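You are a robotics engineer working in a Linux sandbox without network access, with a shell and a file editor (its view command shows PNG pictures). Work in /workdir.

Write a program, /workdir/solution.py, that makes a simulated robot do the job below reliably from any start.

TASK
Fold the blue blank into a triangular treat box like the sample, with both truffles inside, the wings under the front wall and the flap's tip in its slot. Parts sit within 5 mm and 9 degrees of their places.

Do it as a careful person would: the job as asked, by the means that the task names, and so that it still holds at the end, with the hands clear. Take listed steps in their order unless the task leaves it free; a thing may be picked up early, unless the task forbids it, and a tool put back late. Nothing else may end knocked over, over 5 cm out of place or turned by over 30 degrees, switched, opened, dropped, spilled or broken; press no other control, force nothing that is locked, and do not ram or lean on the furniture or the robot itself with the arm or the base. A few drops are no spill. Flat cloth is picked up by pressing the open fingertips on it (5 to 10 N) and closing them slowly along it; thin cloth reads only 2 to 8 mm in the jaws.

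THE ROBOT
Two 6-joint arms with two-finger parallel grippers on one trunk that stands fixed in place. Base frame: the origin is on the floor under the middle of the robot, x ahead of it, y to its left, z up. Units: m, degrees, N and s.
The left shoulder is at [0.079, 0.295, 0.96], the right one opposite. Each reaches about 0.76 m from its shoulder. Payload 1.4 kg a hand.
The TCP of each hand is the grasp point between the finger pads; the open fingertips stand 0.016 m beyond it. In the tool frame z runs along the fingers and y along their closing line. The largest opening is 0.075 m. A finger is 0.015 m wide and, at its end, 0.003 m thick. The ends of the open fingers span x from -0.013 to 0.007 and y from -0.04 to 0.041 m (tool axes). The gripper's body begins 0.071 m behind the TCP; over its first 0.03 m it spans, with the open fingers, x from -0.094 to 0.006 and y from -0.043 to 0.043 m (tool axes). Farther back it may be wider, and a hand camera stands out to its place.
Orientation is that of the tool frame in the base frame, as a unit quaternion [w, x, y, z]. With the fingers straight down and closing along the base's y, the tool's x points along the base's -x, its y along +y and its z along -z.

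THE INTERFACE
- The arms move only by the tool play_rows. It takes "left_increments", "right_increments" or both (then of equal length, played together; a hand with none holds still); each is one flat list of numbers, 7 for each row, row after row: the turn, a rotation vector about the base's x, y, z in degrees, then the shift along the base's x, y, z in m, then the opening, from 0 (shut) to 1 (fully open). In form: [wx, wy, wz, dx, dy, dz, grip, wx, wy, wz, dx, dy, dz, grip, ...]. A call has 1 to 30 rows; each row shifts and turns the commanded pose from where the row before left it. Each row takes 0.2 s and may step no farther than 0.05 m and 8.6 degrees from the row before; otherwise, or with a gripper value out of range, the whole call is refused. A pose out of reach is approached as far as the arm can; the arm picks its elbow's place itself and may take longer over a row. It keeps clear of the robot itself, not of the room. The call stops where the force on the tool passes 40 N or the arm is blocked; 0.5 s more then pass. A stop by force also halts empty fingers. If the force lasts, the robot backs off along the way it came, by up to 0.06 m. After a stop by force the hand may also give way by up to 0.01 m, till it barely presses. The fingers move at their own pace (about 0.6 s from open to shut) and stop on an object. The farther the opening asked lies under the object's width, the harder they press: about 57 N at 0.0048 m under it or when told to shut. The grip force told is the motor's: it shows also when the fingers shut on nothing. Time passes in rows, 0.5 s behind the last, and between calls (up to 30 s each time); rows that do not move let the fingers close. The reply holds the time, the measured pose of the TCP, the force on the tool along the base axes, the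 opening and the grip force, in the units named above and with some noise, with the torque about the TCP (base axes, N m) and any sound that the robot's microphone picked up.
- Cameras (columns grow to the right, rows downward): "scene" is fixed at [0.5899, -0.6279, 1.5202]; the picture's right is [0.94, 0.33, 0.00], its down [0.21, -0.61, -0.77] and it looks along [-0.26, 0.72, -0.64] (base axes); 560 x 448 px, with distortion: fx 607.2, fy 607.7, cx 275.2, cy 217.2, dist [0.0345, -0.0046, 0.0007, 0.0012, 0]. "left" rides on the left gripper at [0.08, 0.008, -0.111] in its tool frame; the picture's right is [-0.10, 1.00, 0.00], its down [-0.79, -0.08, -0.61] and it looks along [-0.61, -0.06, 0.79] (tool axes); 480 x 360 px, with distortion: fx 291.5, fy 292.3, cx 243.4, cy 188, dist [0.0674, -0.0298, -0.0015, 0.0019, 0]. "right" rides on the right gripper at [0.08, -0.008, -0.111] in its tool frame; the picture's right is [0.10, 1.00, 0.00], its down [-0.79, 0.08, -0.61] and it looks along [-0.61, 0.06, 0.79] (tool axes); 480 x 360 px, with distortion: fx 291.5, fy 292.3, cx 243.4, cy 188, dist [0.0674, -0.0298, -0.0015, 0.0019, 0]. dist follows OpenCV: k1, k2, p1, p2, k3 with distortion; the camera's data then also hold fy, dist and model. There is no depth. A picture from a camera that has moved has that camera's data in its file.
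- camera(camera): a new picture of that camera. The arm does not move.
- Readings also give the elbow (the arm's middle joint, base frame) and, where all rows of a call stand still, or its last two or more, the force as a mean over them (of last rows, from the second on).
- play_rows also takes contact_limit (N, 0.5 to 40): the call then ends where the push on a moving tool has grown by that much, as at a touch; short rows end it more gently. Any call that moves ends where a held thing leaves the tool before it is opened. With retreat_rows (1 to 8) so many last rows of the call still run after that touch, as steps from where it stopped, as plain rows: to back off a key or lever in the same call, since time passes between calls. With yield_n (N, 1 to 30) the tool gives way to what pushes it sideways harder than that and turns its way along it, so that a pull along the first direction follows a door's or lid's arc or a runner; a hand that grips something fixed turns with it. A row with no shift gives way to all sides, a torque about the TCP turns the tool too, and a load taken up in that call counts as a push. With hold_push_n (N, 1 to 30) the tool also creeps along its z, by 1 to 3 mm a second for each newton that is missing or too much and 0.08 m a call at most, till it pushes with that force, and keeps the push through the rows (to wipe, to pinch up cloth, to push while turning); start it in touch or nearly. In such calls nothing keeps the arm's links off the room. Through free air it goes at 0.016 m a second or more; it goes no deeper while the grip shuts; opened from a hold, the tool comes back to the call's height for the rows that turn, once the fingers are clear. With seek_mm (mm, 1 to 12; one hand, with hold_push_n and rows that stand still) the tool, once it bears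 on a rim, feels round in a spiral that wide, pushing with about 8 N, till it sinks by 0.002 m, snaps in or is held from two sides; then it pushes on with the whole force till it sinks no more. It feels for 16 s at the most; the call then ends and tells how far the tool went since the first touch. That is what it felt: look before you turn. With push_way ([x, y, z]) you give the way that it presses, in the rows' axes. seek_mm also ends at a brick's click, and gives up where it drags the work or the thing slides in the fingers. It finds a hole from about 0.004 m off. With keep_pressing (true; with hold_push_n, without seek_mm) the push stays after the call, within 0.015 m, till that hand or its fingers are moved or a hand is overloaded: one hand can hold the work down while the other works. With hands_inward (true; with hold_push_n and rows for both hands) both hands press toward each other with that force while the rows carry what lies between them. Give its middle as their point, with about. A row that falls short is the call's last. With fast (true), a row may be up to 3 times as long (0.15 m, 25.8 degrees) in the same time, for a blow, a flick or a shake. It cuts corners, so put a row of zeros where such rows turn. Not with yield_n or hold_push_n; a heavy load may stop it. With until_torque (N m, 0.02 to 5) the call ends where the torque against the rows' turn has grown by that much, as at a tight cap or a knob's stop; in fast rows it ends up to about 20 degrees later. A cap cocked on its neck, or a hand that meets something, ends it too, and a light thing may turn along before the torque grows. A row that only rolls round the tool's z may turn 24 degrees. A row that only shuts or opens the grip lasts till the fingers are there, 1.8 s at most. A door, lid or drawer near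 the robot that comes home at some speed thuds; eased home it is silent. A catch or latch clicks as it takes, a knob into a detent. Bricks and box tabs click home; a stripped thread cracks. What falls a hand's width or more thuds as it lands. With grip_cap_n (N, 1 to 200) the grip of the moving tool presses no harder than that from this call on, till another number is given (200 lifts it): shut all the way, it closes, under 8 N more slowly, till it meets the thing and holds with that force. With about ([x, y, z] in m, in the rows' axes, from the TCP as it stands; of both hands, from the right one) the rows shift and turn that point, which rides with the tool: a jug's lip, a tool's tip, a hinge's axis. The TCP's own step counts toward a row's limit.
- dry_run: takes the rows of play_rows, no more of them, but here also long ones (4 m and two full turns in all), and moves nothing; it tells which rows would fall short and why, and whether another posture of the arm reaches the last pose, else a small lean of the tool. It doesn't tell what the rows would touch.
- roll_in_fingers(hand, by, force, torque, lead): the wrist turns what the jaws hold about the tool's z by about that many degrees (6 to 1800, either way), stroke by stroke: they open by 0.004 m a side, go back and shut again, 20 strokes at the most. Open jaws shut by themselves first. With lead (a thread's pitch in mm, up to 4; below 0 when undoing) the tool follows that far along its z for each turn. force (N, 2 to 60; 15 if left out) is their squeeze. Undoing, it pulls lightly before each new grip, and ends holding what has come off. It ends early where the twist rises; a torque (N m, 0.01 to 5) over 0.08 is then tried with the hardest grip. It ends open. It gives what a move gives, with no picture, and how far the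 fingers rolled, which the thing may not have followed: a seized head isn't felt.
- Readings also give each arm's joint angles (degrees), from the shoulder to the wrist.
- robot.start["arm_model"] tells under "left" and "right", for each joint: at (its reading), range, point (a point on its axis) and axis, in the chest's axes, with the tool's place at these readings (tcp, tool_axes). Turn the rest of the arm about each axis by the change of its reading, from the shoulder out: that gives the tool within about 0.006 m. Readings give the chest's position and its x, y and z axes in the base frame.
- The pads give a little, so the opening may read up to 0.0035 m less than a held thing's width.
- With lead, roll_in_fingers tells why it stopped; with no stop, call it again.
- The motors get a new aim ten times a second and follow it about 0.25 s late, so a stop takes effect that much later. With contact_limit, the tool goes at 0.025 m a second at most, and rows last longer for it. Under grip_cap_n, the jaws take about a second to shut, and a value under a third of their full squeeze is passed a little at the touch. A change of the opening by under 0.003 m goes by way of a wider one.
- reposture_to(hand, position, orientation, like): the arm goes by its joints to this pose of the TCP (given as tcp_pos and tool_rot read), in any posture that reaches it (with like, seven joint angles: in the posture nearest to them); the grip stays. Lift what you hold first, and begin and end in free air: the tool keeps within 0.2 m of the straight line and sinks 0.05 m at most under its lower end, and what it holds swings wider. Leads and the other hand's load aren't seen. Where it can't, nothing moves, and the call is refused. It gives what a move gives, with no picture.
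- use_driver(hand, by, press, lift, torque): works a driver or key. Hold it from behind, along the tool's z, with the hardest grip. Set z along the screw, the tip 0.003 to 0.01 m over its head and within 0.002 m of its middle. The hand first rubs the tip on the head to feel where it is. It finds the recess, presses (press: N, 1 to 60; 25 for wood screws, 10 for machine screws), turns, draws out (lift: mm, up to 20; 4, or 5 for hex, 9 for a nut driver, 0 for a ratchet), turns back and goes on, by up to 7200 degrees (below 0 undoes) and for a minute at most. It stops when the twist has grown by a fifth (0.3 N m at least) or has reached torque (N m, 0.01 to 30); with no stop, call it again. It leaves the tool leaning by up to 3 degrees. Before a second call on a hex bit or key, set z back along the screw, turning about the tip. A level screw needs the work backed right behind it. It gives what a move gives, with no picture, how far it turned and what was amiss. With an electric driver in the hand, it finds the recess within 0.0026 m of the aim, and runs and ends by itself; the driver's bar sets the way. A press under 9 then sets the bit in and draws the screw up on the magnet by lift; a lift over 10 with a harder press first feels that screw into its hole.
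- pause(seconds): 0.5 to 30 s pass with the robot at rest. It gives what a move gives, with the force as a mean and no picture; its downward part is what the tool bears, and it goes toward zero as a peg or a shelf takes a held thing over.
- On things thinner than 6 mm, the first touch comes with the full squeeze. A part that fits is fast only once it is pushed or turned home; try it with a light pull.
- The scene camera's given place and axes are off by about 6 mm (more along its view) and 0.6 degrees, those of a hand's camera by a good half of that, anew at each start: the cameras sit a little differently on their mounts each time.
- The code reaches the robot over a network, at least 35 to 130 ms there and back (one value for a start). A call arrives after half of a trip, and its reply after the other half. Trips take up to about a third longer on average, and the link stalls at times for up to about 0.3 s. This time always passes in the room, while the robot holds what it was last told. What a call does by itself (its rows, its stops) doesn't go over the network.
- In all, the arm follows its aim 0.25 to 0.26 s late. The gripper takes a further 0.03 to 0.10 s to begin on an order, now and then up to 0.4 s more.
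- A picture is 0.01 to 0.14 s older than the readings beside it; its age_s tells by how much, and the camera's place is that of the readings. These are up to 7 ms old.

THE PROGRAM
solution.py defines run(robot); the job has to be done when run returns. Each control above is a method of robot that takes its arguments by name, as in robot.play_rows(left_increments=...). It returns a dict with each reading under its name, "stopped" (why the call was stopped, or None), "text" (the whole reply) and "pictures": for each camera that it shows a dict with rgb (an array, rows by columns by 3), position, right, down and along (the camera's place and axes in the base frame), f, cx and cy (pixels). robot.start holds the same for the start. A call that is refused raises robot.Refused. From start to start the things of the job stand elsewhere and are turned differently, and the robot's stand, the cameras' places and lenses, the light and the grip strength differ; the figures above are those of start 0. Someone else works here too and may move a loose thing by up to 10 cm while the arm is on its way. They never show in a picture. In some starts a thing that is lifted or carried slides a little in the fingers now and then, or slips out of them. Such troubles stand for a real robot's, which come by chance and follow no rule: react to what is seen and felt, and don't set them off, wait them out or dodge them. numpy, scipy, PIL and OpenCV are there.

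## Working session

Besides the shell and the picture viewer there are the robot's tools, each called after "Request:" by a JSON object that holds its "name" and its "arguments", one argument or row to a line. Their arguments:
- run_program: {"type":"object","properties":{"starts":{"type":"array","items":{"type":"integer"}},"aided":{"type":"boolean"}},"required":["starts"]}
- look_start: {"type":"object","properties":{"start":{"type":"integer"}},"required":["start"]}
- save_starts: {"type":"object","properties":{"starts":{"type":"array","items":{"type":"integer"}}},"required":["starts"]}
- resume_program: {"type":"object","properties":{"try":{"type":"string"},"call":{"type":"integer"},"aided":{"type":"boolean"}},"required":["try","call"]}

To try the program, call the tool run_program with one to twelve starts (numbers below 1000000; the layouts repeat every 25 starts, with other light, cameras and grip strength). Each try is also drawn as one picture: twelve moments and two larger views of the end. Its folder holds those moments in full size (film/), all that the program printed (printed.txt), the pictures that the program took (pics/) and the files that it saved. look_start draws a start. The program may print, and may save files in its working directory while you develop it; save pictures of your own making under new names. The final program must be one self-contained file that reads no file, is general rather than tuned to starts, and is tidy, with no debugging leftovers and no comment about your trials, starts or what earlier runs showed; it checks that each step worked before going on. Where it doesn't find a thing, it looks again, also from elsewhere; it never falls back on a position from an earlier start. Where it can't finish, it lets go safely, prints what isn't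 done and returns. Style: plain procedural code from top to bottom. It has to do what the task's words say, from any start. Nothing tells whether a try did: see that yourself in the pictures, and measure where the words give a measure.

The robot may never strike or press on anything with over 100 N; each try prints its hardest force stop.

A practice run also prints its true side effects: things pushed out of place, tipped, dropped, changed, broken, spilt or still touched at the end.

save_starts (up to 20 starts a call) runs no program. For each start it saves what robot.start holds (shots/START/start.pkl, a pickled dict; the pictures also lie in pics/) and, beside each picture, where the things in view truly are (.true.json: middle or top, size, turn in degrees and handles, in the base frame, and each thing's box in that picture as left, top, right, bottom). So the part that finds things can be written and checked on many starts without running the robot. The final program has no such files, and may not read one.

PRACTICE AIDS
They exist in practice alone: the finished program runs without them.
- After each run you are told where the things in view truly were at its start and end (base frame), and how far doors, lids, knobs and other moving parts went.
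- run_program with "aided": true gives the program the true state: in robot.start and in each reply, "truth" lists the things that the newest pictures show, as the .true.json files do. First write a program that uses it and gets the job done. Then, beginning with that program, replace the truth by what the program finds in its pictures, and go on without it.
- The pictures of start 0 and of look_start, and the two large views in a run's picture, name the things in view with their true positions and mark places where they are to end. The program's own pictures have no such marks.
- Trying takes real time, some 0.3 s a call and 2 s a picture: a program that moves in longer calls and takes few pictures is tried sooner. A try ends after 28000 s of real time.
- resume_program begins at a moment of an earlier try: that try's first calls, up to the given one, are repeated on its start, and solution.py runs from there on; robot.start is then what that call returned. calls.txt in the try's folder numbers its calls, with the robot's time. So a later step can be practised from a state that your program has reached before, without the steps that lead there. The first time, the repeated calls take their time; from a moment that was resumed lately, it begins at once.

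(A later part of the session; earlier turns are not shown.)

Request:
{"name": "resume_program", "arguments": {
  "try": "098_start142",
  "call": 452,
  "aided": true
}}

```text
start 142: the program ran to its end; ended at 844 s after 50 calls; force stops 0; side effects: none; picture: runs/101_start142/film.png
truly, at the start (base frame, m): blue box blank middle [0.421, 0.11, 0.751], turned 6.0 degrees; gold truffle middle [0.416, -0.143, 0.764], turned -86.0 degrees; gold truffle middle [0.423, -0.214, 0.764], turned -85.0 degrees; blue box blank left wing middle [0.342, 0.076, 0.751], turned to 0.0 degrees (shut 90.0, open 0.0); blue box blank left end middle [0.352, 0.104, 0.751], turned to 0.0 degrees (shut 90.0, open 0.0); blue box blank front middle [0.428, 0.042, 0.751], turned to 0.0 degrees (shut 120.0, open 0.0); blue box blank back middle [0.414, 0.181, 0.751], turned to 0.0 degrees (shut 120.0, open 0.0); blue box blank flap middle [0.408, 0.234, 0.751], turned to 0.0 degrees (shut 120.0, open 0.0); blue box blank right end middle [0.49, 0.118, 0.751], turned to 0.0 degrees (shut 90.0, open 0.0); blue box blank right wing middle [0.506, 0.093, 0.751], turned to 0.0 degrees (shut 90.0, open 0.0); blue box blank tip middle [0.405, 0.265, 0.751], turned to 0.0 degrees (shut 90.0, open 0.0); ruler middle [0.42, -0.58, 0.751], turned -10.0 degrees; finished sample box middle [0.474, 0.365, 0.782], turned -92.0 degrees; truffle dish middle [0.42, -0.185, 0.754], turned -85.0 degrees; base of the mint box middle [0.673, 0.093, 0.774], turned to -0.0 degrees (shut 0.0, open 19.0); right side of the mint box middle [0.677, 0.058, 0.766], turned to 0.0 degrees (shut 0.0, open 19.0)
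truly, at the end (base frame, m): blue box blank middle [0.413, 0.109, 0.751], turned -30.0 degrees; finished sample box middle [0.474, 0.365, 0.782], turned -92.0 degrees; ruler middle [0.42, -0.58, 0.751], turned -10.0 degrees; truffle dish middle [0.42, -0.185, 0.754], turned -85.0 degrees; blue box blank left end middle [0.366, 0.137, 0.769], turned to 76.3 degrees (shut 90.0, open 0.0); blue box blank left wing middle [0.365, 0.118, 0.779], turned to 94.9 degrees (shut 90.0, open 0.0); blue box blank back middle [0.421, 0.123, 0.782], turned to 121.3 degrees (shut 120.0, open 0.0); long blue card offcut middle [0.611, 0.371, 0.75], its own corners [[0.585, 0.423, 0.75], [0.61, 0.332, 0.75], [0.636, 0.356, 0.75], [0.636, 0.356, 0.75]], 100% lying open; blue box blank flap middle [0.408, 0.1, 0.798], turned to 119.8 degrees (shut 120.0, open 0.0); blue box blank front middle [0.404, 0.093, 0.78], turned to 119.2 degrees (shut 120.0, open 0.0); blue box blank right wing middle [0.445, 0.072, 0.779], turned to 95.2 degrees (shut 90.0, open 0.0); blue box blank right end middle [0.461, 0.082, 0.769], turned to 75.6 degrees (shut 90.0, open 0.0); kitchen scale tare button middle [0.604, -0.615, 0.769], slid to -0.0 (shut 0.0, open 0.002); kitchen scale middle [0.69, -0.56, 0.759], turned -90.0 degrees
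truly, parts that move: blue box blank left wing turns from 90 (shut) to 0 (open) degrees: 0 at the start, 0 to 95 on the way, 94.9 at the end; blue box blank left end turns from 90 (shut) to 0 (open) degrees: 0 at the start, 0 to 87.1 on the way, 76.3 at the end; blue box blank front turns from 120 (shut) to 0 (open) degrees: 0 at the start, 0 to 119.2 on the way, 119.2 at the end; blue box blank back turns from 120 (shut) to 0 (open) degrees: 0 at the start, 0 to 127.7 on the way, 121.3 at the end; blue box blank flap turns from 120 (shut) to 0 (open) degrees: 0 at the start, -1.2 to 119.8 on the way, 119.8 at the end; blue box blank right end turns from 90 (shut) to 0 (open) degrees: 0 at the start, 0 to 80.9 on the way, 75.6 at the end; blue box blank right wing turns from 90 (shut) to 0 (open) degrees: 0 at the start, 0 to 95.3 on the way, 95.2 at the end; blue box blank tip turns from 90 (shut) to 0 (open) degrees: 0 at the start, 0 to 97.2 on the way, 97.2 at the end
The box tip outside False
The box is shut with both truffles inside.
```

```bash
cd /workdir && cut -c1-200 runs/101_start142/log.txt | sed -E 's/F \[[^]]*\]//; s/L \[[^]]*\] \[[^]]*\] R \[[^]]*\]//'
```

```text
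Ll 455 True 194/194 b4.2  j [ 3.1 -1.9  0.9] [404 116 -29] T 408 109 -29  ERR Rwing+10
Lr 458 True 160/163 b1.0  j [ 0.8 -0.4  0.5] [404 116 -29] T 408 109 -29  ERR Rwing+10
Lr 462 True 145/159 b1.8  j [0.9 0.5 0.4] [405 116 -29] T 408 109 -29  ERR Rwing+10
Ll 465 True 96/107 b1.7 x2 j [-0.8  1.8 -0.4] [405 116 -29] T 408 109 -29  
  before 472 w 0.0 f 45.7  tip [85.4  1.  74.2] T 408 109 -29 
  pushed  474 w 75.0 f 0.0  tip [60.9  3.3  9.2] T 414 114 -30 t3 front=30 back=84 flap=1
  pushed  476 w 75.0 f 0.0  tip [50.1  3.  19.1] T 416 119 -30 t4 front=39 back=100
  pushed  478 w 75.0 f 0.2  tip [20.7  4.2 37.2] T 422 127 -30 front=57 back=123
  pushed  480 w 75.0 f 0.1  tip [-1.8  6.1 39. ] T 423 127 -30 front=77 Lend=85
  pushed  482 w 75.0 f 0.0  tip [-12.1   4.7  35.2] T 416 119 -30 front=100 Rend=79 Rwing=82
  spread 484 w 57.9 f 0.2  tip [-40.   -0.2  60.4] T 415 117 -30 front=103 back=128 flap=8 Rend=74 Lend=74 Rwing=84 Lwing=84
  flap 486 w 33.3 f 0.2  tip [-39.2  -0.7  60.5] T 415 115 -30 t4 front=107 back=120 flap=47 Rwing=87 Lwing=87
  home 488 w 30.3 f 0.5  tip [-34.5  -1.7  43.9] T 414 111 -30 front=118 back=122 flap=104 Lend=76 Rwing=95 Lwing=95
   !! 489 heard: click
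  home 490 w 28.2 f 10.0  tip [-33.1  -2.5  40.2] T 413 109 -30 flap=120 tip=97
Ll 496 True 60/61 b1.8  j [-4.2 -3.  -1.8] [409 116 -29] T 413 109 -30 Rend=76 ERR Rend+5 Lend+11
Lr 499 True 0/0 b4.2  j [-0.6 -0.3  0.1] [409 116 -29] T 413 109 -30  ERR Rend+17 Lend+17
The box tip outside False
The box is shut with both truffles inside.
```

```bash
cd /workdir && python3 - <<'EOF'
import cv2, numpy as np
ims=[cv2.resize(cv2.imread('runs/%s.jpg'%n)[60:440,240:720],None,fx=1,fy=1) for n in ('101_start142/fit_499','100_start142/fit_503','100_start142/fit_532','101_start142/fit_496')]
cv2.imwrite('a.png',np.vstack([np.hstack(ims[:2]),np.hstack(ims[2:])]))
EOF
```

```text
(no output)
```

View /workdir/a.png

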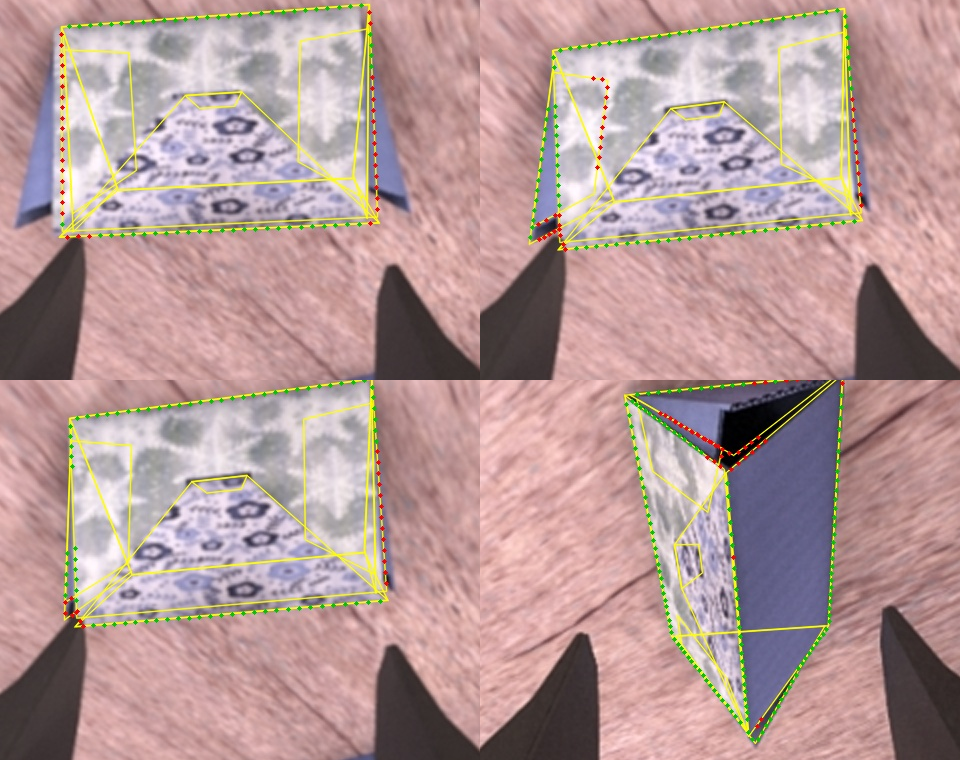

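```bash
cd /workdir && wc -l p2/*.py && cat p2/b_vis.py
```

```text
  181 p2/a_geom.py
  194 p2/b_vis.py
  441 p2/c_ctl.py
  157 p2/d_fill.py
  383 p2/d_fold.py
  185 p2/d_shut.py
  263 p2/e_job.py
  100 p2/z_dev.py
 1904 total
# ---------------------------------------------------------------- pictures


def camera_pose(picture):
    axes = np.c_[picture['right'], picture['down'], picture['along']]
    return frame(nearest_rotation(axes), np.array(picture['position']) * 1000)


def project(picture, camera, points):
    local = apply(inv(camera), points)
    x, y = np.moveaxis(local[..., :2] / np.maximum(local[..., 2:], 1), -1, 0)
    k1, k2, p1, p2, _ = picture['dist']
    r2 = np.minimum(x * x + y * y, 2.0)
    radial = 1 + k1 * r2 + k2 * r2 * r2
    return np.stack([picture['f'] * (x * radial + 2 * p1 * x * y + p2 * (r2 + 2 * x * x)) + picture['cx'],
                     picture['fy'] * (y * radial + p1 * (r2 + 2 * y * y) + 2 * p2 * x * y) + picture['cy']], -1)


def rays(picture, camera, pixels):
    K = np.array([[picture['f'], 0, picture['cx']], [0, picture['fy'], picture['cy']], [0, 0, 1]])
    flat = cv2.undistortPoints(np.asarray(pixels, float).reshape(-1, 1, 2), K, np.array(picture['dist']))[:, 0]
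    return np.c_[flat, np.ones(len(flat))] @ camera[:3, :3].T


def sample(image, pixels):
    """Image values at the pixels; NaN outside."""
    if not pixels.size:
        return np.zeros(pixels.shape[:-1])
    grid = pixels.astype(np.float32).reshape(len(pixels), -1, 2)
    values = cv2.remap(image, grid[..., 0], grid[..., 1], cv2.INTER_LINEAR,
                       borderMode=cv2.BORDER_CONSTANT, borderValue=np.nan)
    return values.reshape(pixels.shape[:-1])


def blueness(picture):
    """How much bluer than red each pixel is; NaN on the dark robot."""
    rgb = picture['rgb'].astype(np.float32)
    blue = (rgb[..., 2] - rgb[..., 0]) / (rgb.sum(2) + 30)
    smooth = cv2.GaussianBlur(rgb, (0, 0), 0.8)
    dark = ((smooth.max(2) < 95) & (np.ptp(smooth, axis=2) < 22)).astype(np.uint8)
    dark = cv2.dilate(cv2.morphologyEx(dark, cv2.MORPH_OPEN, np.ones((3, 3), np.uint8)), np.ones((5, 5), np.uint8))
    blue[dark > 0] = np.nan
    return blue


def sharpness(picture):
    """How much faster the colour changes at each pixel than in its surroundings, as a share of itself."""
    light = np.log(cv2.GaussianBlur(picture['rgb'].astype(np.float32), (0, 0), 1) + 20)
    slope = np.sqrt(np.square(np.gradient(light, axis=(0, 1))).sum(0).mean(2))
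    return slope - cv2.blur(cv2.erode(slope, np.ones((9, 9), np.uint8)), (9, 9))


def first_hit(frames, origin, directions):
    """For each ray the first panel it meets (-1: none) and how blue that face is."""
    depth, panel, level = np.full(len(directions), np.inf), np.full(len(directions), -1), np.zeros(len(directions))
    for k, n in enumerate(NAMES):
        o, d = apply(inv(frames[n]), origin), directions @ frames[n][:3, :3]
        t = (CARD / 2 - o[2]) / (d[:, 2] + 1e-12)
        corner = OUTLINE[n][:, :2]
        side = np.roll(corner, -1, 0) - corner
        offset = (o[:2] + t[:, None] * d[:, :2])[:, None] - corner
        hit = (side[:, 0] * offset[..., 1] >= side[:, 1] * offset[..., 0]).all(1) & (t > 0) & (t < depth)
        depth[hit], panel[hit], level[hit] = t[hit], k, 0.5 if o[2] < 0 and n in PATTERNED else 1
    return panel, level


def rim_points(frames, chosen=slice(None), ahead=0):
    """The edge points in the room, shifted along their edges by ahead."""
    T = np.array([frames[n] for n in NAMES])[RIM_OWNER[chosen]]
    return np.einsum('nij,nj->ni', T[:, :3, :3], RIM[chosen] + ahead * RIM_ALONG[chosen]) + T[:, :3, 3]


def expected_edges(picture, camera, frames):
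    """Rim points that should show: index, pixel, normal toward the less blue side, step in blueness (0: blue on blue)."""
    points = rim_points(frames)
    pixels = project(picture, camera, points)
    along = project(picture, camera, rim_points(frames, ahead=0.5)) - pixels
    normal = np.c_[along[:, 1], -along[:, 0]] / (np.linalg.norm(along, axis=1)[:, None] + 1e-9)
    probes = np.concatenate([pixels + k * normal for k in (-3.5, -1, 1, 3.5)])
    panel, level = (v.reshape(4, -1) for v in first_hit(frames, camera[:3, 3], rays(picture, camera, probes)))
    step = level[1] - level[2]
    good = ((panel[1] == RIM_OWNER) | (panel[2] == RIM_OWNER)) & (level[0] == level[1]) & (level[2] == level[3])
    faces = np.array([frames[n][:3, 2] for n in NAMES])
    angled = np.abs((faces[panel[1]] * faces[panel[2]]).sum(1)) < 0.8
    shaded = (level.min(0) == 1) & (panel[0] == panel[1]) & (panel[2] == panel[3]) & angled
    good &= ((step != 0) | shaded & (points[:, 2] > TABLE + 4)) & (apply(inv(camera), points)[:, 2] > 30)
    good &= ((pixels > 4) & (pixels < np.array(picture['rgb'].shape[1::-1]) - 5)).all(1)
    index = np.nonzero(good)[0]
    return index, pixels[index], normal[index] * np.where(step[index, None] < 0, -1, 1), np.abs(step[index])


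def find_steps(blue, pixels, normal, step, reach):
    """How far along its normal each expected step lies; NaN where there is none."""
    offsets = np.arange(-reach - 3, reach + 3.01, 0.5)
    line = pixels[:, None] + offsets[:, None] * normal[:, None]
    profile = sum(sample(blue, line + k * normal[:, None, ::-1] * [-1, 1]) for k in (-1, 0, 1)) / 3
    windows = np.lib.stride_tricks.sliding_window_view(profile, 13, axis=1)
    drop = np.nan_to_num(windows[..., :6].mean(2) - windows[..., 7:].mean(2), nan=-1)
    best = (drop * (1 - 0.3 * (offsets[6:-6] / reach) ** 2)).argmax(1)
    window, drop = windows[np.arange(len(best)), best], drop[np.arange(len(best)), best]
    high, low = window[:, :2].mean(1), window[:, -2:].mean(1)
    fine = (((window - low[:, None]) / (high - low + 1e-9)[:, None]).sum(1) - 6.5) / 2
    found = (drop > 0.06 * step) & (best > 0) & (best < len(offsets) - 13) & (np.abs(fine) < 2)
    return np.where(found, offsets[best + 6] + fine, np.nan)


def find_lines(sharp, pixels, normal, reach):
    """How far along its normal each expected change of shade lies; NaN where there is none."""
    offsets = np.arange(-reach - 2.5, reach + 2.51, 0.5)
    profile = np.nan_to_num(sample(sharp, pixels[:, None] + offsets[:, None] * normal[:, None]))
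    windows = np.lib.stride_tricks.sliding_window_view(profile, 11, axis=1)
    best = (windows.mean(2) * (1 - 0.3 * (offsets[5:-5] / reach) ** 2)).argmax(1)
    window = windows[np.arange(len(best)), best]
    fine = window ** 2 @ np.linspace(-2.5, 2.5, 11) / ((window ** 2).sum(1) + 1e-9)
    return np.where((window.max(1) > 0.016) & (np.abs(fine) < 1), offsets[best + 5] + fine, np.nan)


def step_support(blurred, pixels, normal, reach):
    """How well a blurred picture supports each expected step, from -1 to 1."""
    drop = sample(blurred, pixels - reach * normal) - sample(blurred, pixels + reach * normal)
    return np.clip(drop / 0.12, -1, 1)


def cover(picture, tint, camera, frames):
    """How many blue cells of the picture the blank covers, less those where its blue faces would lie on something else."""
    rows, columns = (v.ravel() for v in np.mgrid[4:tint.shape[0]:8, 4:tint.shape[1]:8])
    level = first_hit(frames, camera[:3, 3], rays(picture, camera, np.c_[columns, rows]))[1]
    seen = np.nan_to_num(tint[rows, columns])
    return seen[level == 1].sum() + np.maximum(seen[level == 0.5], 0).sum()


def fingertip_pixel(picture, guess):
    """The end of the dark finger that points up the picture near guess, or None."""
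    zoom, left, top = 6, int(guess[0]) - 32, int(guess[1]) - 28
    grey = picture['rgb'][top:top + 64, left:left + 64].astype(np.float32).mean(2)
    dark, bright = np.percentile(grey[-10:], 8), np.median(grey[:30])
    if bright - dark < 50:
        return None
    mask = cv2.resize(grey, None, fx=zoom, fy=zoom, interpolation=cv2.INTER_CUBIC) < (dark + bright) / 2
    labels = cv2.connectedComponents(cv2.morphologyEx(mask.astype(np.uint8), cv2.MORPH_OPEN, np.ones((11, 11), np.uint8)))[1]
    mask = labels == np.bincount(labels[-1], minlength=2)[1:].argmax() + 1
    width = mask.sum(1)
    end = np.argmax(width >= 3 * zoom)
    if not (zoom <= end <= 54 * zoom and 4 * zoom < width[end + 2 * zoom] < 10 * zoom):
        return None
    column = np.nonzero(mask[end + zoom:end + 2 * zoom])[1].mean()
    return np.array([left + (column + 0.5) / zoom - 0.5, top + end / zoom - 0.5])


def flat_blank(picture):
    """How well a flat blank fits the picture at best (1: wholly), and at which place (x, y, yaw)."""
    camera, cell, corner, half = camera_pose(picture), 3, np.array([130, -330]), 60
    x, y = np.meshgrid(corner[0] + cell * np.arange(250), corner[1] + cell * np.arange(290))
    plan = sample(blueness(picture), project(picture, camera, np.stack([x, y, np.full(x.shape, TABLE)], -1)))
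    plan = np.nan_to_num(np.clip((plan - np.nanmedian(plan) - 0.09) * 30, -1, 1))
    found = []
    for yaw in range(-180, 180, 4):
        shape = np.zeros((2 * half + 1, 2 * half + 1), np.uint8)
        for outline in OUTLINE.values():
            cv2.fillPoly(shape, [np.round(apply(turn_z(yaw), outline)[:, :2] / cell + half).astype(np.int32)], 1)
        border = cv2.dilate(shape, np.ones((9, 9), np.uint8)) - shape
        scores = cv2.matchTemplate(plan, (shape / shape.sum() - border / border.sum()).astype(np.float32) / 2, cv2.TM_CCORR)
        row, column = np.unravel_index(scores.argmax(), scores.shape)
        found.append((float(scores.max()), (*(corner + cell * (np.array([column, row]) + half)), yaw)))
    return max(found)


def gold_balls(picture, camera, height):
    """Middles of the gold things that would be as big as a truffle at this height over the table."""
    rgb = cv2.GaussianBlur(picture['rgb'].astype(np.float32), (0, 0), 0.7)
    gold = (rgb[..., 1] - rgb[..., 2]) / (rgb.sum(2) + 30)
    mask = cv2.morphologyEx((gold > 0.11).astype(np.uint8), cv2.MORPH_CLOSE, np.ones((3, 3), np.uint8))
    cv2.drawContours(mask, cv2.findContours(mask, cv2.RETR_EXTERNAL, cv2.CHAIN_APPROX_NONE)[0], -1, 1, cv2.FILLED)
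    if not len(rows):
        return []
    depth, gold = cv2.distanceTransform(mask, cv2.DIST_L2, 5)[rows, columns], gold[rows, columns]
    directions = rays(picture, camera, np.c_[columns, rows])
    lengths = np.linalg.norm(directions, axis=1)
    directions, solid_angles = directions / lengths[:, None], 1 / (lengths ** 3 * picture['f'] ** 2)
    depth[(directions[:, 2] > -0.4) | (gold < 0.11)] = 0
    balls = []
    while depth.max() > 3:
        seed = near = depth.argmax(keepdims=True)
        for _ in range(6):
            axis = solid_angles[near] @ directions[near]
            middle = camera[:3, 3] + axis * (TABLE + height - camera[2, 3]) / axis[2]
            off = np.linalg.norm(np.cross(directions, middle - camera[:3, 3]), axis=1)
            near = off < 13
        depth[seed] = depth[off < 20] = 0
        areas = solid_angles * np.sum((middle - camera[:3, 3]) ** 2)
        if areas[near].sum() > 260 and areas[~near & (off < 21)].sum() < 190 and np.percentile(gold[near], 75) > 0.16:
            balls += [middle] if all(np.linalg.norm(middle - ball) > 17 for ball in balls) else []
    return balls
```

```bash
cd /workdir && cat p2/d_shut.py p2/e_job.py && cat t27.py
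```

```text
# ---------------------------------------------------------------- closing the box, with both hands
# The right hand's two fingertips push the front, the left hand pushes the back against them.

RIDGE = 72.2  # from the back's crease
PROP = 36  # where the left hand's lower finger bears on the back
BRACE = 2.5  # N with which the hands hold the walls shut


def polar(length, angle):
    return length * np.array([cos(angle), sin(angle)])


def at_front(angle, overlap, tilt, beyond=0):
    """The right hand's pose whose two open fingers hold the front at this angle, reaching overlap below its edge."""
    x, z = polar(LENGTH['front'], angle) - polar(overlap, max(126 - tilt, angle)) + polar(CARD / 2, angle - 90)
    return crease('front') @ shift(x - beyond, 0, z) @ turn_z(180) @ turn_y(-tilt) @ DOWN @ shift(x=7)


def at_back(angle, height, lean, tilt, beyond=0, bend=0, opening=0):
    """The left hand's pose, leaning outward, whose lower finger holds the back at this angle, height from its crease."""
    face = max(107 - lean, angle + bend)
    end = polar(RIDGE, angle) + polar(LENGTH['flap'], angle + bend)
    off_face = polar(CARD / 2 + 3 * max(0, sin(180 - lean - face)), face - 90)
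    x, z = end - polar(RIDGE + LENGTH['flap'] - height, face) + off_face - polar(opening / 2, -lean)
    return fingers(crease('back'), x - beyond, 0, z, -lean, tilt, outward(crease('back')))


def sweep_back(deepest=108):
    """The right hand pins the base while the left bends the raised back over with its shut fingers."""
    def pin():
        return blank()['base'] @ shift(0, -20, 0.5) @ turn_z(90) @ turn_y(-43) @ DOWN

    def under(angle, tilts, beyond=0):
        height, lean, tilt = (np.interp(angle, (24, 64), ends) for ends in ((104, 62), (34, 60), tilts))
        return at_back(angle, height, lean, tilt, beyond)

    def before():
        return under(angle_of('back'), tilts, -12)
    rest = rest_angle(deepest)
    tilts = choose('left', lambda t: [under(20, t, -12), under(rest - 8, t, -25), under(64, t), under(deepest, t)],
                   [(first, last) for first in TILTS for last in TILTS if last >= first], 'the back')
    aim('right', lambda: shift(z=90) @ pin() @ shift(z=-40), 30)
    move('right', pin() @ shift(z=-50), pin() @ shift(z=-8), opening=0, step=12)
    settle('right', 1.5)
    move('right', pin(), press=9)
    st('pinned', 'right', cam='right')
    aim('left', lambda: shift(z=45) @ before(), 30)
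    move('left', shift(z=25) @ before(), before(), opening=0, step=10)
    settle('left', 1.5)
    st('before', cam='left', name='back')
    move('left', *[under(a, tilts) for a in np.linspace(angle_of('back'), deepest, 16)], still=3)
    st('swept', cam='left', name='back')
    move('left', *[under(a, tilts) for a in np.linspace(deepest, rest - 8, 10)], under(rest - 8, tilts, -25), still=0)
    move('left', eased('left', shift(z=50) @ tip_pose('left', 'aim')), still=0)
    expect('back', rest, 6)
    move('right', pin() @ shift(z=-10), pin() @ shift(z=-70))
    may_have_moved(8, 4)


def flap_sweep(first, last):
    """Lean and opening with which the left hand's upper finger holds the flap at angles from first to last."""
    keys = []
    for angle in np.linspace(first, last, 25):
        x, z = polar(RIDGE - PROP, 120) + polar(22, 120 + angle) + polar(CARD / 2, 30 + angle) - polar(CARD / 2, 30)
        keys.append((angle, np.degrees(np.arctan2(z, -x)), np.hypot(x, z)))
    return np.array(keys)


def wall_stages():
    """The stages of shutting the walls.

    Each holds the front's angle, the right hand's overlap, the back's angle, where the left hand bears on it,
    that hand's lean, the flap's give and the push. Low walls are pushed by their top edges, which cannot lift
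    the blank. If the flap is bent, the front goes in ahead of it."""
    front, back = angle_of('front'), angle_of('back')
    overlap = min(27, LENGTH['front'] * sin(front) - 13)
    if angle_of('flap') < 12:
        stages = [(front, overlap, back, 96, 8, 0, 0), (max(front, 38), overlap, 86, 96, 12, 6, 0),
                  (max(front, 50), overlap, 95, 70, 50, 0, 0.4), (72, 27, 102, 45, 60, 0, 0.9),
                  (100, 27, 110, PROP, 60, 0, 1.5)]
    else:
        stages = [(front, overlap, back, 50, 60, 0, 0), (75, 27, back, 50, 60, 0, 0.4),
                  (95, 27, 88, 45, 60, 0, 0.9), (112, 27, 104, PROP, 60, 0, 1.5)]
    return np.array(stages + [(120, 27, 120, PROP, 60, 0, BRACE)])


def shut_walls():
    """Both hands push the walls shut against each other; gives the left hand's tilt."""
    def left(tilt):
        return at_back(*stages[0, 2:5], tilt, -8 - stages[0, 4] / 4)

    def right(tilt):
        return at_front(*stages[0, :2], tilt, -8)
    stages = wall_stages()
    tilt = choose('left', lambda t: [shift(z=45) @ left(t), left(t), at_back(100, PROP, 60, t),
                                     at_back(120, PROP, 25, t, opening=32)], TILTS, 'the back')
    slant = choose('right', lambda t: [right(t), at_front(120, 27, t, 3)], (42, 45), 'the front')
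    aim('right', lambda: shift(z=105) @ right(slant), FULL_OPENING)
    move('right', shift(z=40) @ right(slant), shift(z=10) @ right(slant), step=12)
    aim('left', lambda: shift(z=45) @ left(tilt) @ shift(z=8 - stages[0, 4]), 30)
    move('left', shift(z=30) @ left(tilt), left(tilt), opening=0, step=10)
    settle('left', 1.5)
    move('right', right(slant), step=5)
    settle('right', 1.5)
    st('before', cam='left', name='back')
    across, risen = blank()['base'][:3, 1], 0
    for first, last in zip(stages, stages[1:]):
        rows = {hand: [] for hand in HANDS}
        for front, overlap, *back, bend, push in np.linspace(first, last, 7)[1:]:
            rows['right'] += plan('right', [at_front(front, overlap + risen, slant)], push=push * across, step=30, turn=8)
            rows['left'] += plan('left', [at_back(*back, tilt, bend=bend)], push=-push * across, step=30, turn=8)
        play(rows, still=0)
        risen = np.clip(tip_pose('right')[2, 3] - tip_pose('right', 'aim')[2, 3], 0, 15)
        st('pushed L %s %s R %s' % (where('left', 'back'), (inv(crease('back')) @ tip_pose('left', 'aim'))[:3, 3], (inv(crease('front')) @ tip_pose('right', 'aim'))[:3, 3]), 'right', cam='right', name='front')
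    expect('front', rest_angle(120), 15)
    expect('back', rest_angle(130), 15)
    state['doubt']['flap'] = 30
    return tilt


def shut_flap(tilt):
    """The left hand opens along the back, turns its upper finger over the ridge and shuts till the tip has clicked home.

    It stops as soon as the jaws feel resistance: a tip that has missed its slot would be bent."""
    def turn_to(leans, widths, still, push=BRACE):
        poses = [at_back(120, PROP, lean, tilt, opening=width) for lean, width in zip(leans, widths)]
        move('left', *poses, opening=widths, push=-push * blank()['base'][:3, 1], still=still, cap=8)
    keys = flap_sweep(0, 120)
    turn_to([63] * 7 + [60, 55, 50, 45], np.minimum(np.arange(1, 12) / 7, 1) * keys[0, 2], 2)
    st('spread', cam='right', name='back')
    widths = np.arange(keys[0, 2], 33, -JAW_STEP)[1:]
    state['sounds'] = ''
    turn_to(np.interp(widths, keys[::-1, 2], keys[::-1, 1]), widths, 3)
    st('flap', cam='right', name='back')
    for width in np.arange(widths[-1], 16, -JAW_STEP)[1:]:
        clicked = 'click' in state['sounds']
        if state['left']['squeeze'] > 3:
            break
        regardless(lambda: turn_to([18], [width], 3, BRACE / 2))
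        st('home', cam='right', name='back')
        if clicked:
            break
    if 'click' in state['sounds']:
        expect_latched()
    may_have_moved(15, 8)
    regardless(lambda: play({'left': plan('left', [at_back(120, PROP, 25, tilt, opening=50)], 50),
                             'right': plan('right', [tip_pose('right', 'aim')])}))
    back_off('left', 60)
    back_off('right', 40)


def press_ends():
    """Both hands push the ends inward against each other, with the sides of their shut fingers."""
    def at_end(hand, angle, lean, tilt, side):
        x, z = polar(36, angle) + polar(3.5, angle - 90)
        return fingers(crease(hand + ' end'), x, 0, z, -lean, tilt, side)

    def beside(hand, *hold):
        return shift(*clear[hand] * crease(hand + ' end')[:3, 0]) @ at_end(hand, 90, *hold)
    clear = {hand: LENGTH['left end'] * max(0, cos(angle_of(hand + ' end'))) + 12 for hand in HANDS}
    angle = 94 if is_latched() else 100
    options = {'left': [(22, 0, -1), (22, 12, -1), (22, 25, -1), (22, 25, 1), (22, 35, 1)],
               'right': [(lean, tilt, 1) for lean in (22, 17, 12) for tilt in (35, 40, 45, 50, 55)]}
    holds = {hand: choose(hand, lambda hold: [shift(z=35) @ beside(hand, *hold), at_end(hand, angle, *hold)],
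                          options[hand], 'the %s end' % hand) for hand in HANDS}
    print('   holds', holds)
    for hand in HANDS[::-1]:
        aim(hand, lambda: shift(z=35) @ beside(hand, *holds[hand]), 30)
        move(hand, beside(hand, *holds[hand]), opening=0, step=10)
        settle(hand, 1.5)
        st('beside', hand, cam=hand, name=hand + ' end')
    goals = {hand: at_end(hand, angle, *holds[hand]) for hand in HANDS}
    for _ in range(2):
        play({hand: plan(hand, [goals[hand]], step=3) for hand in HANDS}, 4)
        st('pressed %s' % where('left', 'left end'), 'right', cam='right', name='right end')
        for hand in HANDS:
            outside = crease(hand + ' end')[:3, 0]
            short = np.clip(outside @ gap(goals[hand], tip_pose(hand))[:3], 0, 10)
            goals[hand] = shift(*-short * outside) @ goals[hand]
    for name in ENDS:
        expect(name, 92, 10)
    may_have_moved(12, 8)
    play({hand: plan(hand, [beside(hand, *holds[hand]), shift(z=35) @ beside(hand, *holds[hand])], step=8) for hand in HANDS})
# ---------------------------------------------------------------- the job


def draw_back(hand):
    """Take a hand off the blank; the right one keeps a truffle that it holds."""
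    arm = state[hand]
    arm['aim'] = arm['q']
    if tip_pose(hand)[2, 3] < TABLE + free_height() - 10:
        loaded = hand == 'right' and holds_truffle()
        move(hand, tip_pose(hand), opening=0 if loaded else min(FULL_OPENING, arm['width'] + 10))
        back_off(hand, 50)


def clear_hands(hands):
    """Draw both hands back and park the given ones; what fails is tried again after the other moves."""
    moves = [(draw_back, hand) for hand in HANDS] + [(park, hand) for hand in hands]
    for action, hand in moves:
        try:
            action(hand)
        except (Trouble, state['robot'].Refused):
            if len(moves) < 10:
                moves.append((action, hand))


def insist(what, missing, step, tries=6, allowed=0, review=survey):
    """Repeat a step until the pictures show nothing missing; toward the last try a little is allowed."""
    state['to do'] = what
    for attempt in range(tries):
        if missing() <= allowed * attempt / tries:
            return
        try:
            step()
            review()
            state['slack'] = 1
        except Trouble as trouble:
            print('%s: %s' % (what, trouble))
            state['slack'] = 0.4
            clear_hands(['left'] if review is count_truffles else ['right'])
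            may_have_moved(30, 15)
            may_have_bent(*set(FOLDS) - {'tip'})
            review()
    if missing() > allowed:
        raise Trouble('it did not work in %d tries' % tries)


def get_bearings(hand):
    """Look at the blank from several sides, which tells how far this arm's readings are off."""
    survey(hand)
    for lean in (22, -22) if hand == 'left' else (15, -12):
        travel(hand, view_of(hand, blank()['base'][:3, 3], free_height() - 20, lean))
        look(hand)


def spot_blank():
    """The blank's place in the scene camera's picture; the left arm moves about while it may be hiding it."""
    found = []
    for x, y in ((340, 400), (330, 210), (240, 480), (300, 40)):
        travel('left', eased('left', upright('left', (x, y, TABLE + 190), 0)))
        found.append(flat_blank(state['robot'].camera(camera='scene')['pictures']['scene']))
        print('   spot', found[-1])
        if found[-1][0] > 0.75:
            break
    return max(found)[1]


def find_blank():
    """Find the blank with the scene camera and the left hand's, and choose the places to work on it."""
    state['to do'] = 'looking for the blank'
    grip('left', 0)
    calibrate_camera('right')
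    state['left']['empty squeeze'] = state['left']['squeeze']
    calibrate_camera('left')
    for _ in range(3):
        try:
            state['estimate'][PLACE] = spot_blank()
            get_bearings('left')
        except Trouble:
            continue
        x, y, _ = state['estimate'][PLACE]
        shoulder = state['left']['point'][0]
        state['home'] = np.array([min(x, shoulder[0] + np.sqrt(max(0, 495 ** 2 - (y - shoulder[1]) ** 2)), 495), y])
        state['closing place'] = np.array([min(state['home'][0], max(x - 35, 440), 480), y - np.clip(y - 170, 0, 25), -26])
        return
    raise Trouble('it is not to be seen')


def work_place(turn):
    """The blank's first place, its ridge this far turned from the left arm's direction."""
    return np.array([*state['home'], heading('left', state['home'])[0] + turn])


def askew(place):
    """The angle between the blank's ridge and the left arm's direction."""
    return wrap(place[2] - heading('left', place)[0])


def bring_to(place, distance=25, turn=10):
    """Carry the blank until it is this near to a place."""
    for carries in range(4):
        now, slack = state['estimate'][PLACE], state['slack'] + 0.25 * carries
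        if np.linalg.norm(now[:2] - place[:2]) < distance * slack and abs(wrap(now[2] - place[2])) < turn * slack:
            return
        carry(place)
        survey()


def present_ends():
    """Turn the blank until the creases of its ends point along the left arm."""
    def cost(place):
        drift = place[:2] - state['home']
        return (max(0, abs(askew(place) - 82) - 5) + max(0, np.linalg.norm(drift) - 20) / 2
                + max(0, -drift[0] - 10) + max(0, heading('left', place)[1] - 520) / 2)
    highest = max(map(angle_of, ENDS))
    for pushes in range(8):
        if cost(state['estimate'][PLACE]) < (12 if highest < 12 else 25) * state['slack'] ** 2 + 4 * pushes:
            return
        if highest > 60:
            return bring_to(work_place(82))
        push_flat(cost)


def work_on_ends():
    """Fold the lower end one stage further."""
    present_ends()
    name = min(ENDS, key=lambda end: angle_of(end) - 3 * (end == ENDS[0]) + 100 * (angle_of(end) > 89))
    if angle_of(name) < 12:
        lift(name)
    elif angle_of(name) < 55:
        fold(name, (142, 130))
    else:
        scoop(name, 0, 170)


def work_on_wing(name, turn):
    bring_to(work_place(turn))
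    fold_wing(name)


def work_on_wall(name):
    bring_to(state['closing place'])
    raise_wall(name)


def work_on_tip():
    """Bend the tip up, crease it flat, and ease it back if it then rests too far over."""
    bring_to(state['closing place'], 35, 15)
    if angle_of('tip') < 25:
        turn_tip(130, 90, 6)
        inspect_tip(65)
    elif angle_of('tip') < 90:
        scoop('tip', 0, 178)
        inspect_tip(95)
    else:
        square = slope_of('back', 'flap') + 89
        turn_tip(square, square, crease('tip')[2, 3] - TABLE)
        inspect_tip(90)


def straighten(name):
    """Pinch an end that leans outward and set it upright; the right one is first brought within reach."""
    if name == 'right end':
        bring_to(work_place(100), 30, 20)
    carry(state['estimate'][PLACE].copy(), [name])


def work_on_back():
    bring_to(state['closing place'], 20, 8)
    park('left')
    if not state['right']['seen']:
        get_bearings('right')
    sweep_back()
    park('right')


def inspect_box():
    """Look with both hands: the left one's camera shows the long walls best, the right one's the ends."""
    park('right')
    if not is_latched():
        may_have_bent('front', 'back')
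    survey('left')
    park('left')
    may_have_bent(*ENDS)
    if is_latched():
        expect_latched()
        for name in ENDS:
            expect(name, 92, 10)
    travel('right', view_of('right', blank()['base'][:3, 3], free_height()), FULL_OPENING)
    look('right')
    state['tip outside'] = is_latched() and tip_shows()
    park('right')


def tip_shows():
    """Whether the right hand's picture shows the blue tip lying on the patterned front."""
    picture, camera = state['right']['picture'], tip_pose('right') @ state['right']['mount']
    spots = [[(x + aside, y, 0) for aside in (-3, 0, 3) for y in (155, 157)] for x in (-16, 0, 16)]
    left, middle, right = sample(blueness(picture), project(picture, camera, apply(blank()['flap'], spots))).mean(1)
    return middle - (left + right) / 2 > 0.04


def shut_box():
    """Shut the walls and the flap; first press the ends in if they lean outward, as they must stop the back."""
    bring_to(state['closing place'], 90, 36)
    park('left')
    if is_latched() or min(map(angle_of, ENDS)) < 87 - 3 * state['presses']:
        state['presses'] += 1
        press_ends()
    else:
        state['presses'] = 0
        shut_flap(shut_walls())


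def fold_box():
    find_blank()
    checkpoint('found')
    insist('folding the ends', lambda: 89 - min(map(angle_of, ENDS)), work_on_ends, 36, 5)
    checkpoint('ends')
    for name, turn in 2 * (('right wing', 143), ('left wing', 35)):  # each shows best while the other is folded
        insist('folding the ' + name, lambda: 74 - angle_of(name), lambda: work_on_wing(name, turn), 6, 12)
    checkpoint('wings')
    insist('raising the back', lambda: 14 - angle_of('back'), lambda: work_on_wall('back'), 6)
    checkpoint('raised')
    insist('bending the tip', lambda: abs(angle_of('tip') - 90) - 4.5, work_on_tip, 10, 4)
    checkpoint('tip')
    insist('raising the front', lambda: 26 - angle_of('front'), lambda: work_on_wall('front'), 6, 10)
    for name in ENDS[::-1]:
        insist('setting the %s upright' % name, lambda: 86 - angle_of(name), lambda: straighten(name), 4, 5)
    checkpoint('front')
    insist('folding the back', lambda: 42 - angle_of('back'), work_on_back, 6)
    checkpoint('back')
    park('left')
    insist('putting the truffles in', lambda: 2 - len(state['inside']), fill, 8, review=count_truffles)
    checkpoint('filled')
    inspect_box()
    insist('shutting the box', lambda: max(105 - angle_of('back'), 85 - min(map(angle_of, ENDS))), shut_box, 8, 4, inspect_box)
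    if state['tip outside']:
        raise Trouble('the flap has caught with its tip outside the slot')


def put_truffle_back():
    """Set a truffle that the right hand still holds down where it was taken from."""
    for _ in range(3):
        if not holds_truffle():
            return
        clear_hands(['left'])
        try:
            travel('right', shift(z=40) @ state['taken from'], 0)
            move('right', state['taken from'], step=10)
            grip('right', TRUFFLE + 10)
        except (Trouble, state['robot'].Refused) as trouble:
            print('putting the truffle back: %s' % trouble)


def run(robot):
    set_up(robot)
    try:
        fold_box()
        print('The box is shut with both truffles inside.')
    except (Trouble, robot.Refused) as trouble:
        print('The box is not shut, and %d of 2 truffles are inside. Stopped while %s: %s.'
              % (len(state['inside']), state['to do'], trouble))
    put_truffle_back()
    clear_hands(HANDS)
import sys,glob,gzip,pickle,copy,numpy as np,cv2
cv2.setNumThreads(1)
G={}; exec(compile(''.join(open('/workdir/%s/%s.py'%(sys.argv[1],n)).read()+'\n' for n in 'a_geom b_vis c_ctl d_fold d_shut d_fill e_job z_dev'.split()),'dev','exec'),G); S=G['state']
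for run in sorted(glob.glob('runs/08[7-9]_*')+glob.glob('runs/09[0-8]_*')):
  for f in sorted(glob.glob(run+'/look_*.pkl'))[-14:]:
    hand,before,pic,truth=pickle.load(gzip.open(f))
    if hand!='right' or before['estimate'][16]<105 or before['doubt'].get('left end',0)<15 or 'left end' not in truth or 'right end' not in truth: continue
    out=[]
    for by in (20,10,6):
        S.clear(); S.update(copy.deepcopy(before)); S['doubt'].update({'left end':by,'right end':by})
        class R:
            def camera(s,camera): return {'pictures':pic}
        S['robot']=R(); ok=G['_look'](hand); out.append('%s %3.0f %3.0f'%(' ' if ok else 'F',*S['estimate'][19:21]))
    print(f[5:-4].replace('start','').replace('look_',''),'true %3.0f %3.0f prior %3.0f %3.0f |'%(truth['right end']['now'],truth['left end']['now'],*before['estimate'][19:21]),' |'.join(out))
```

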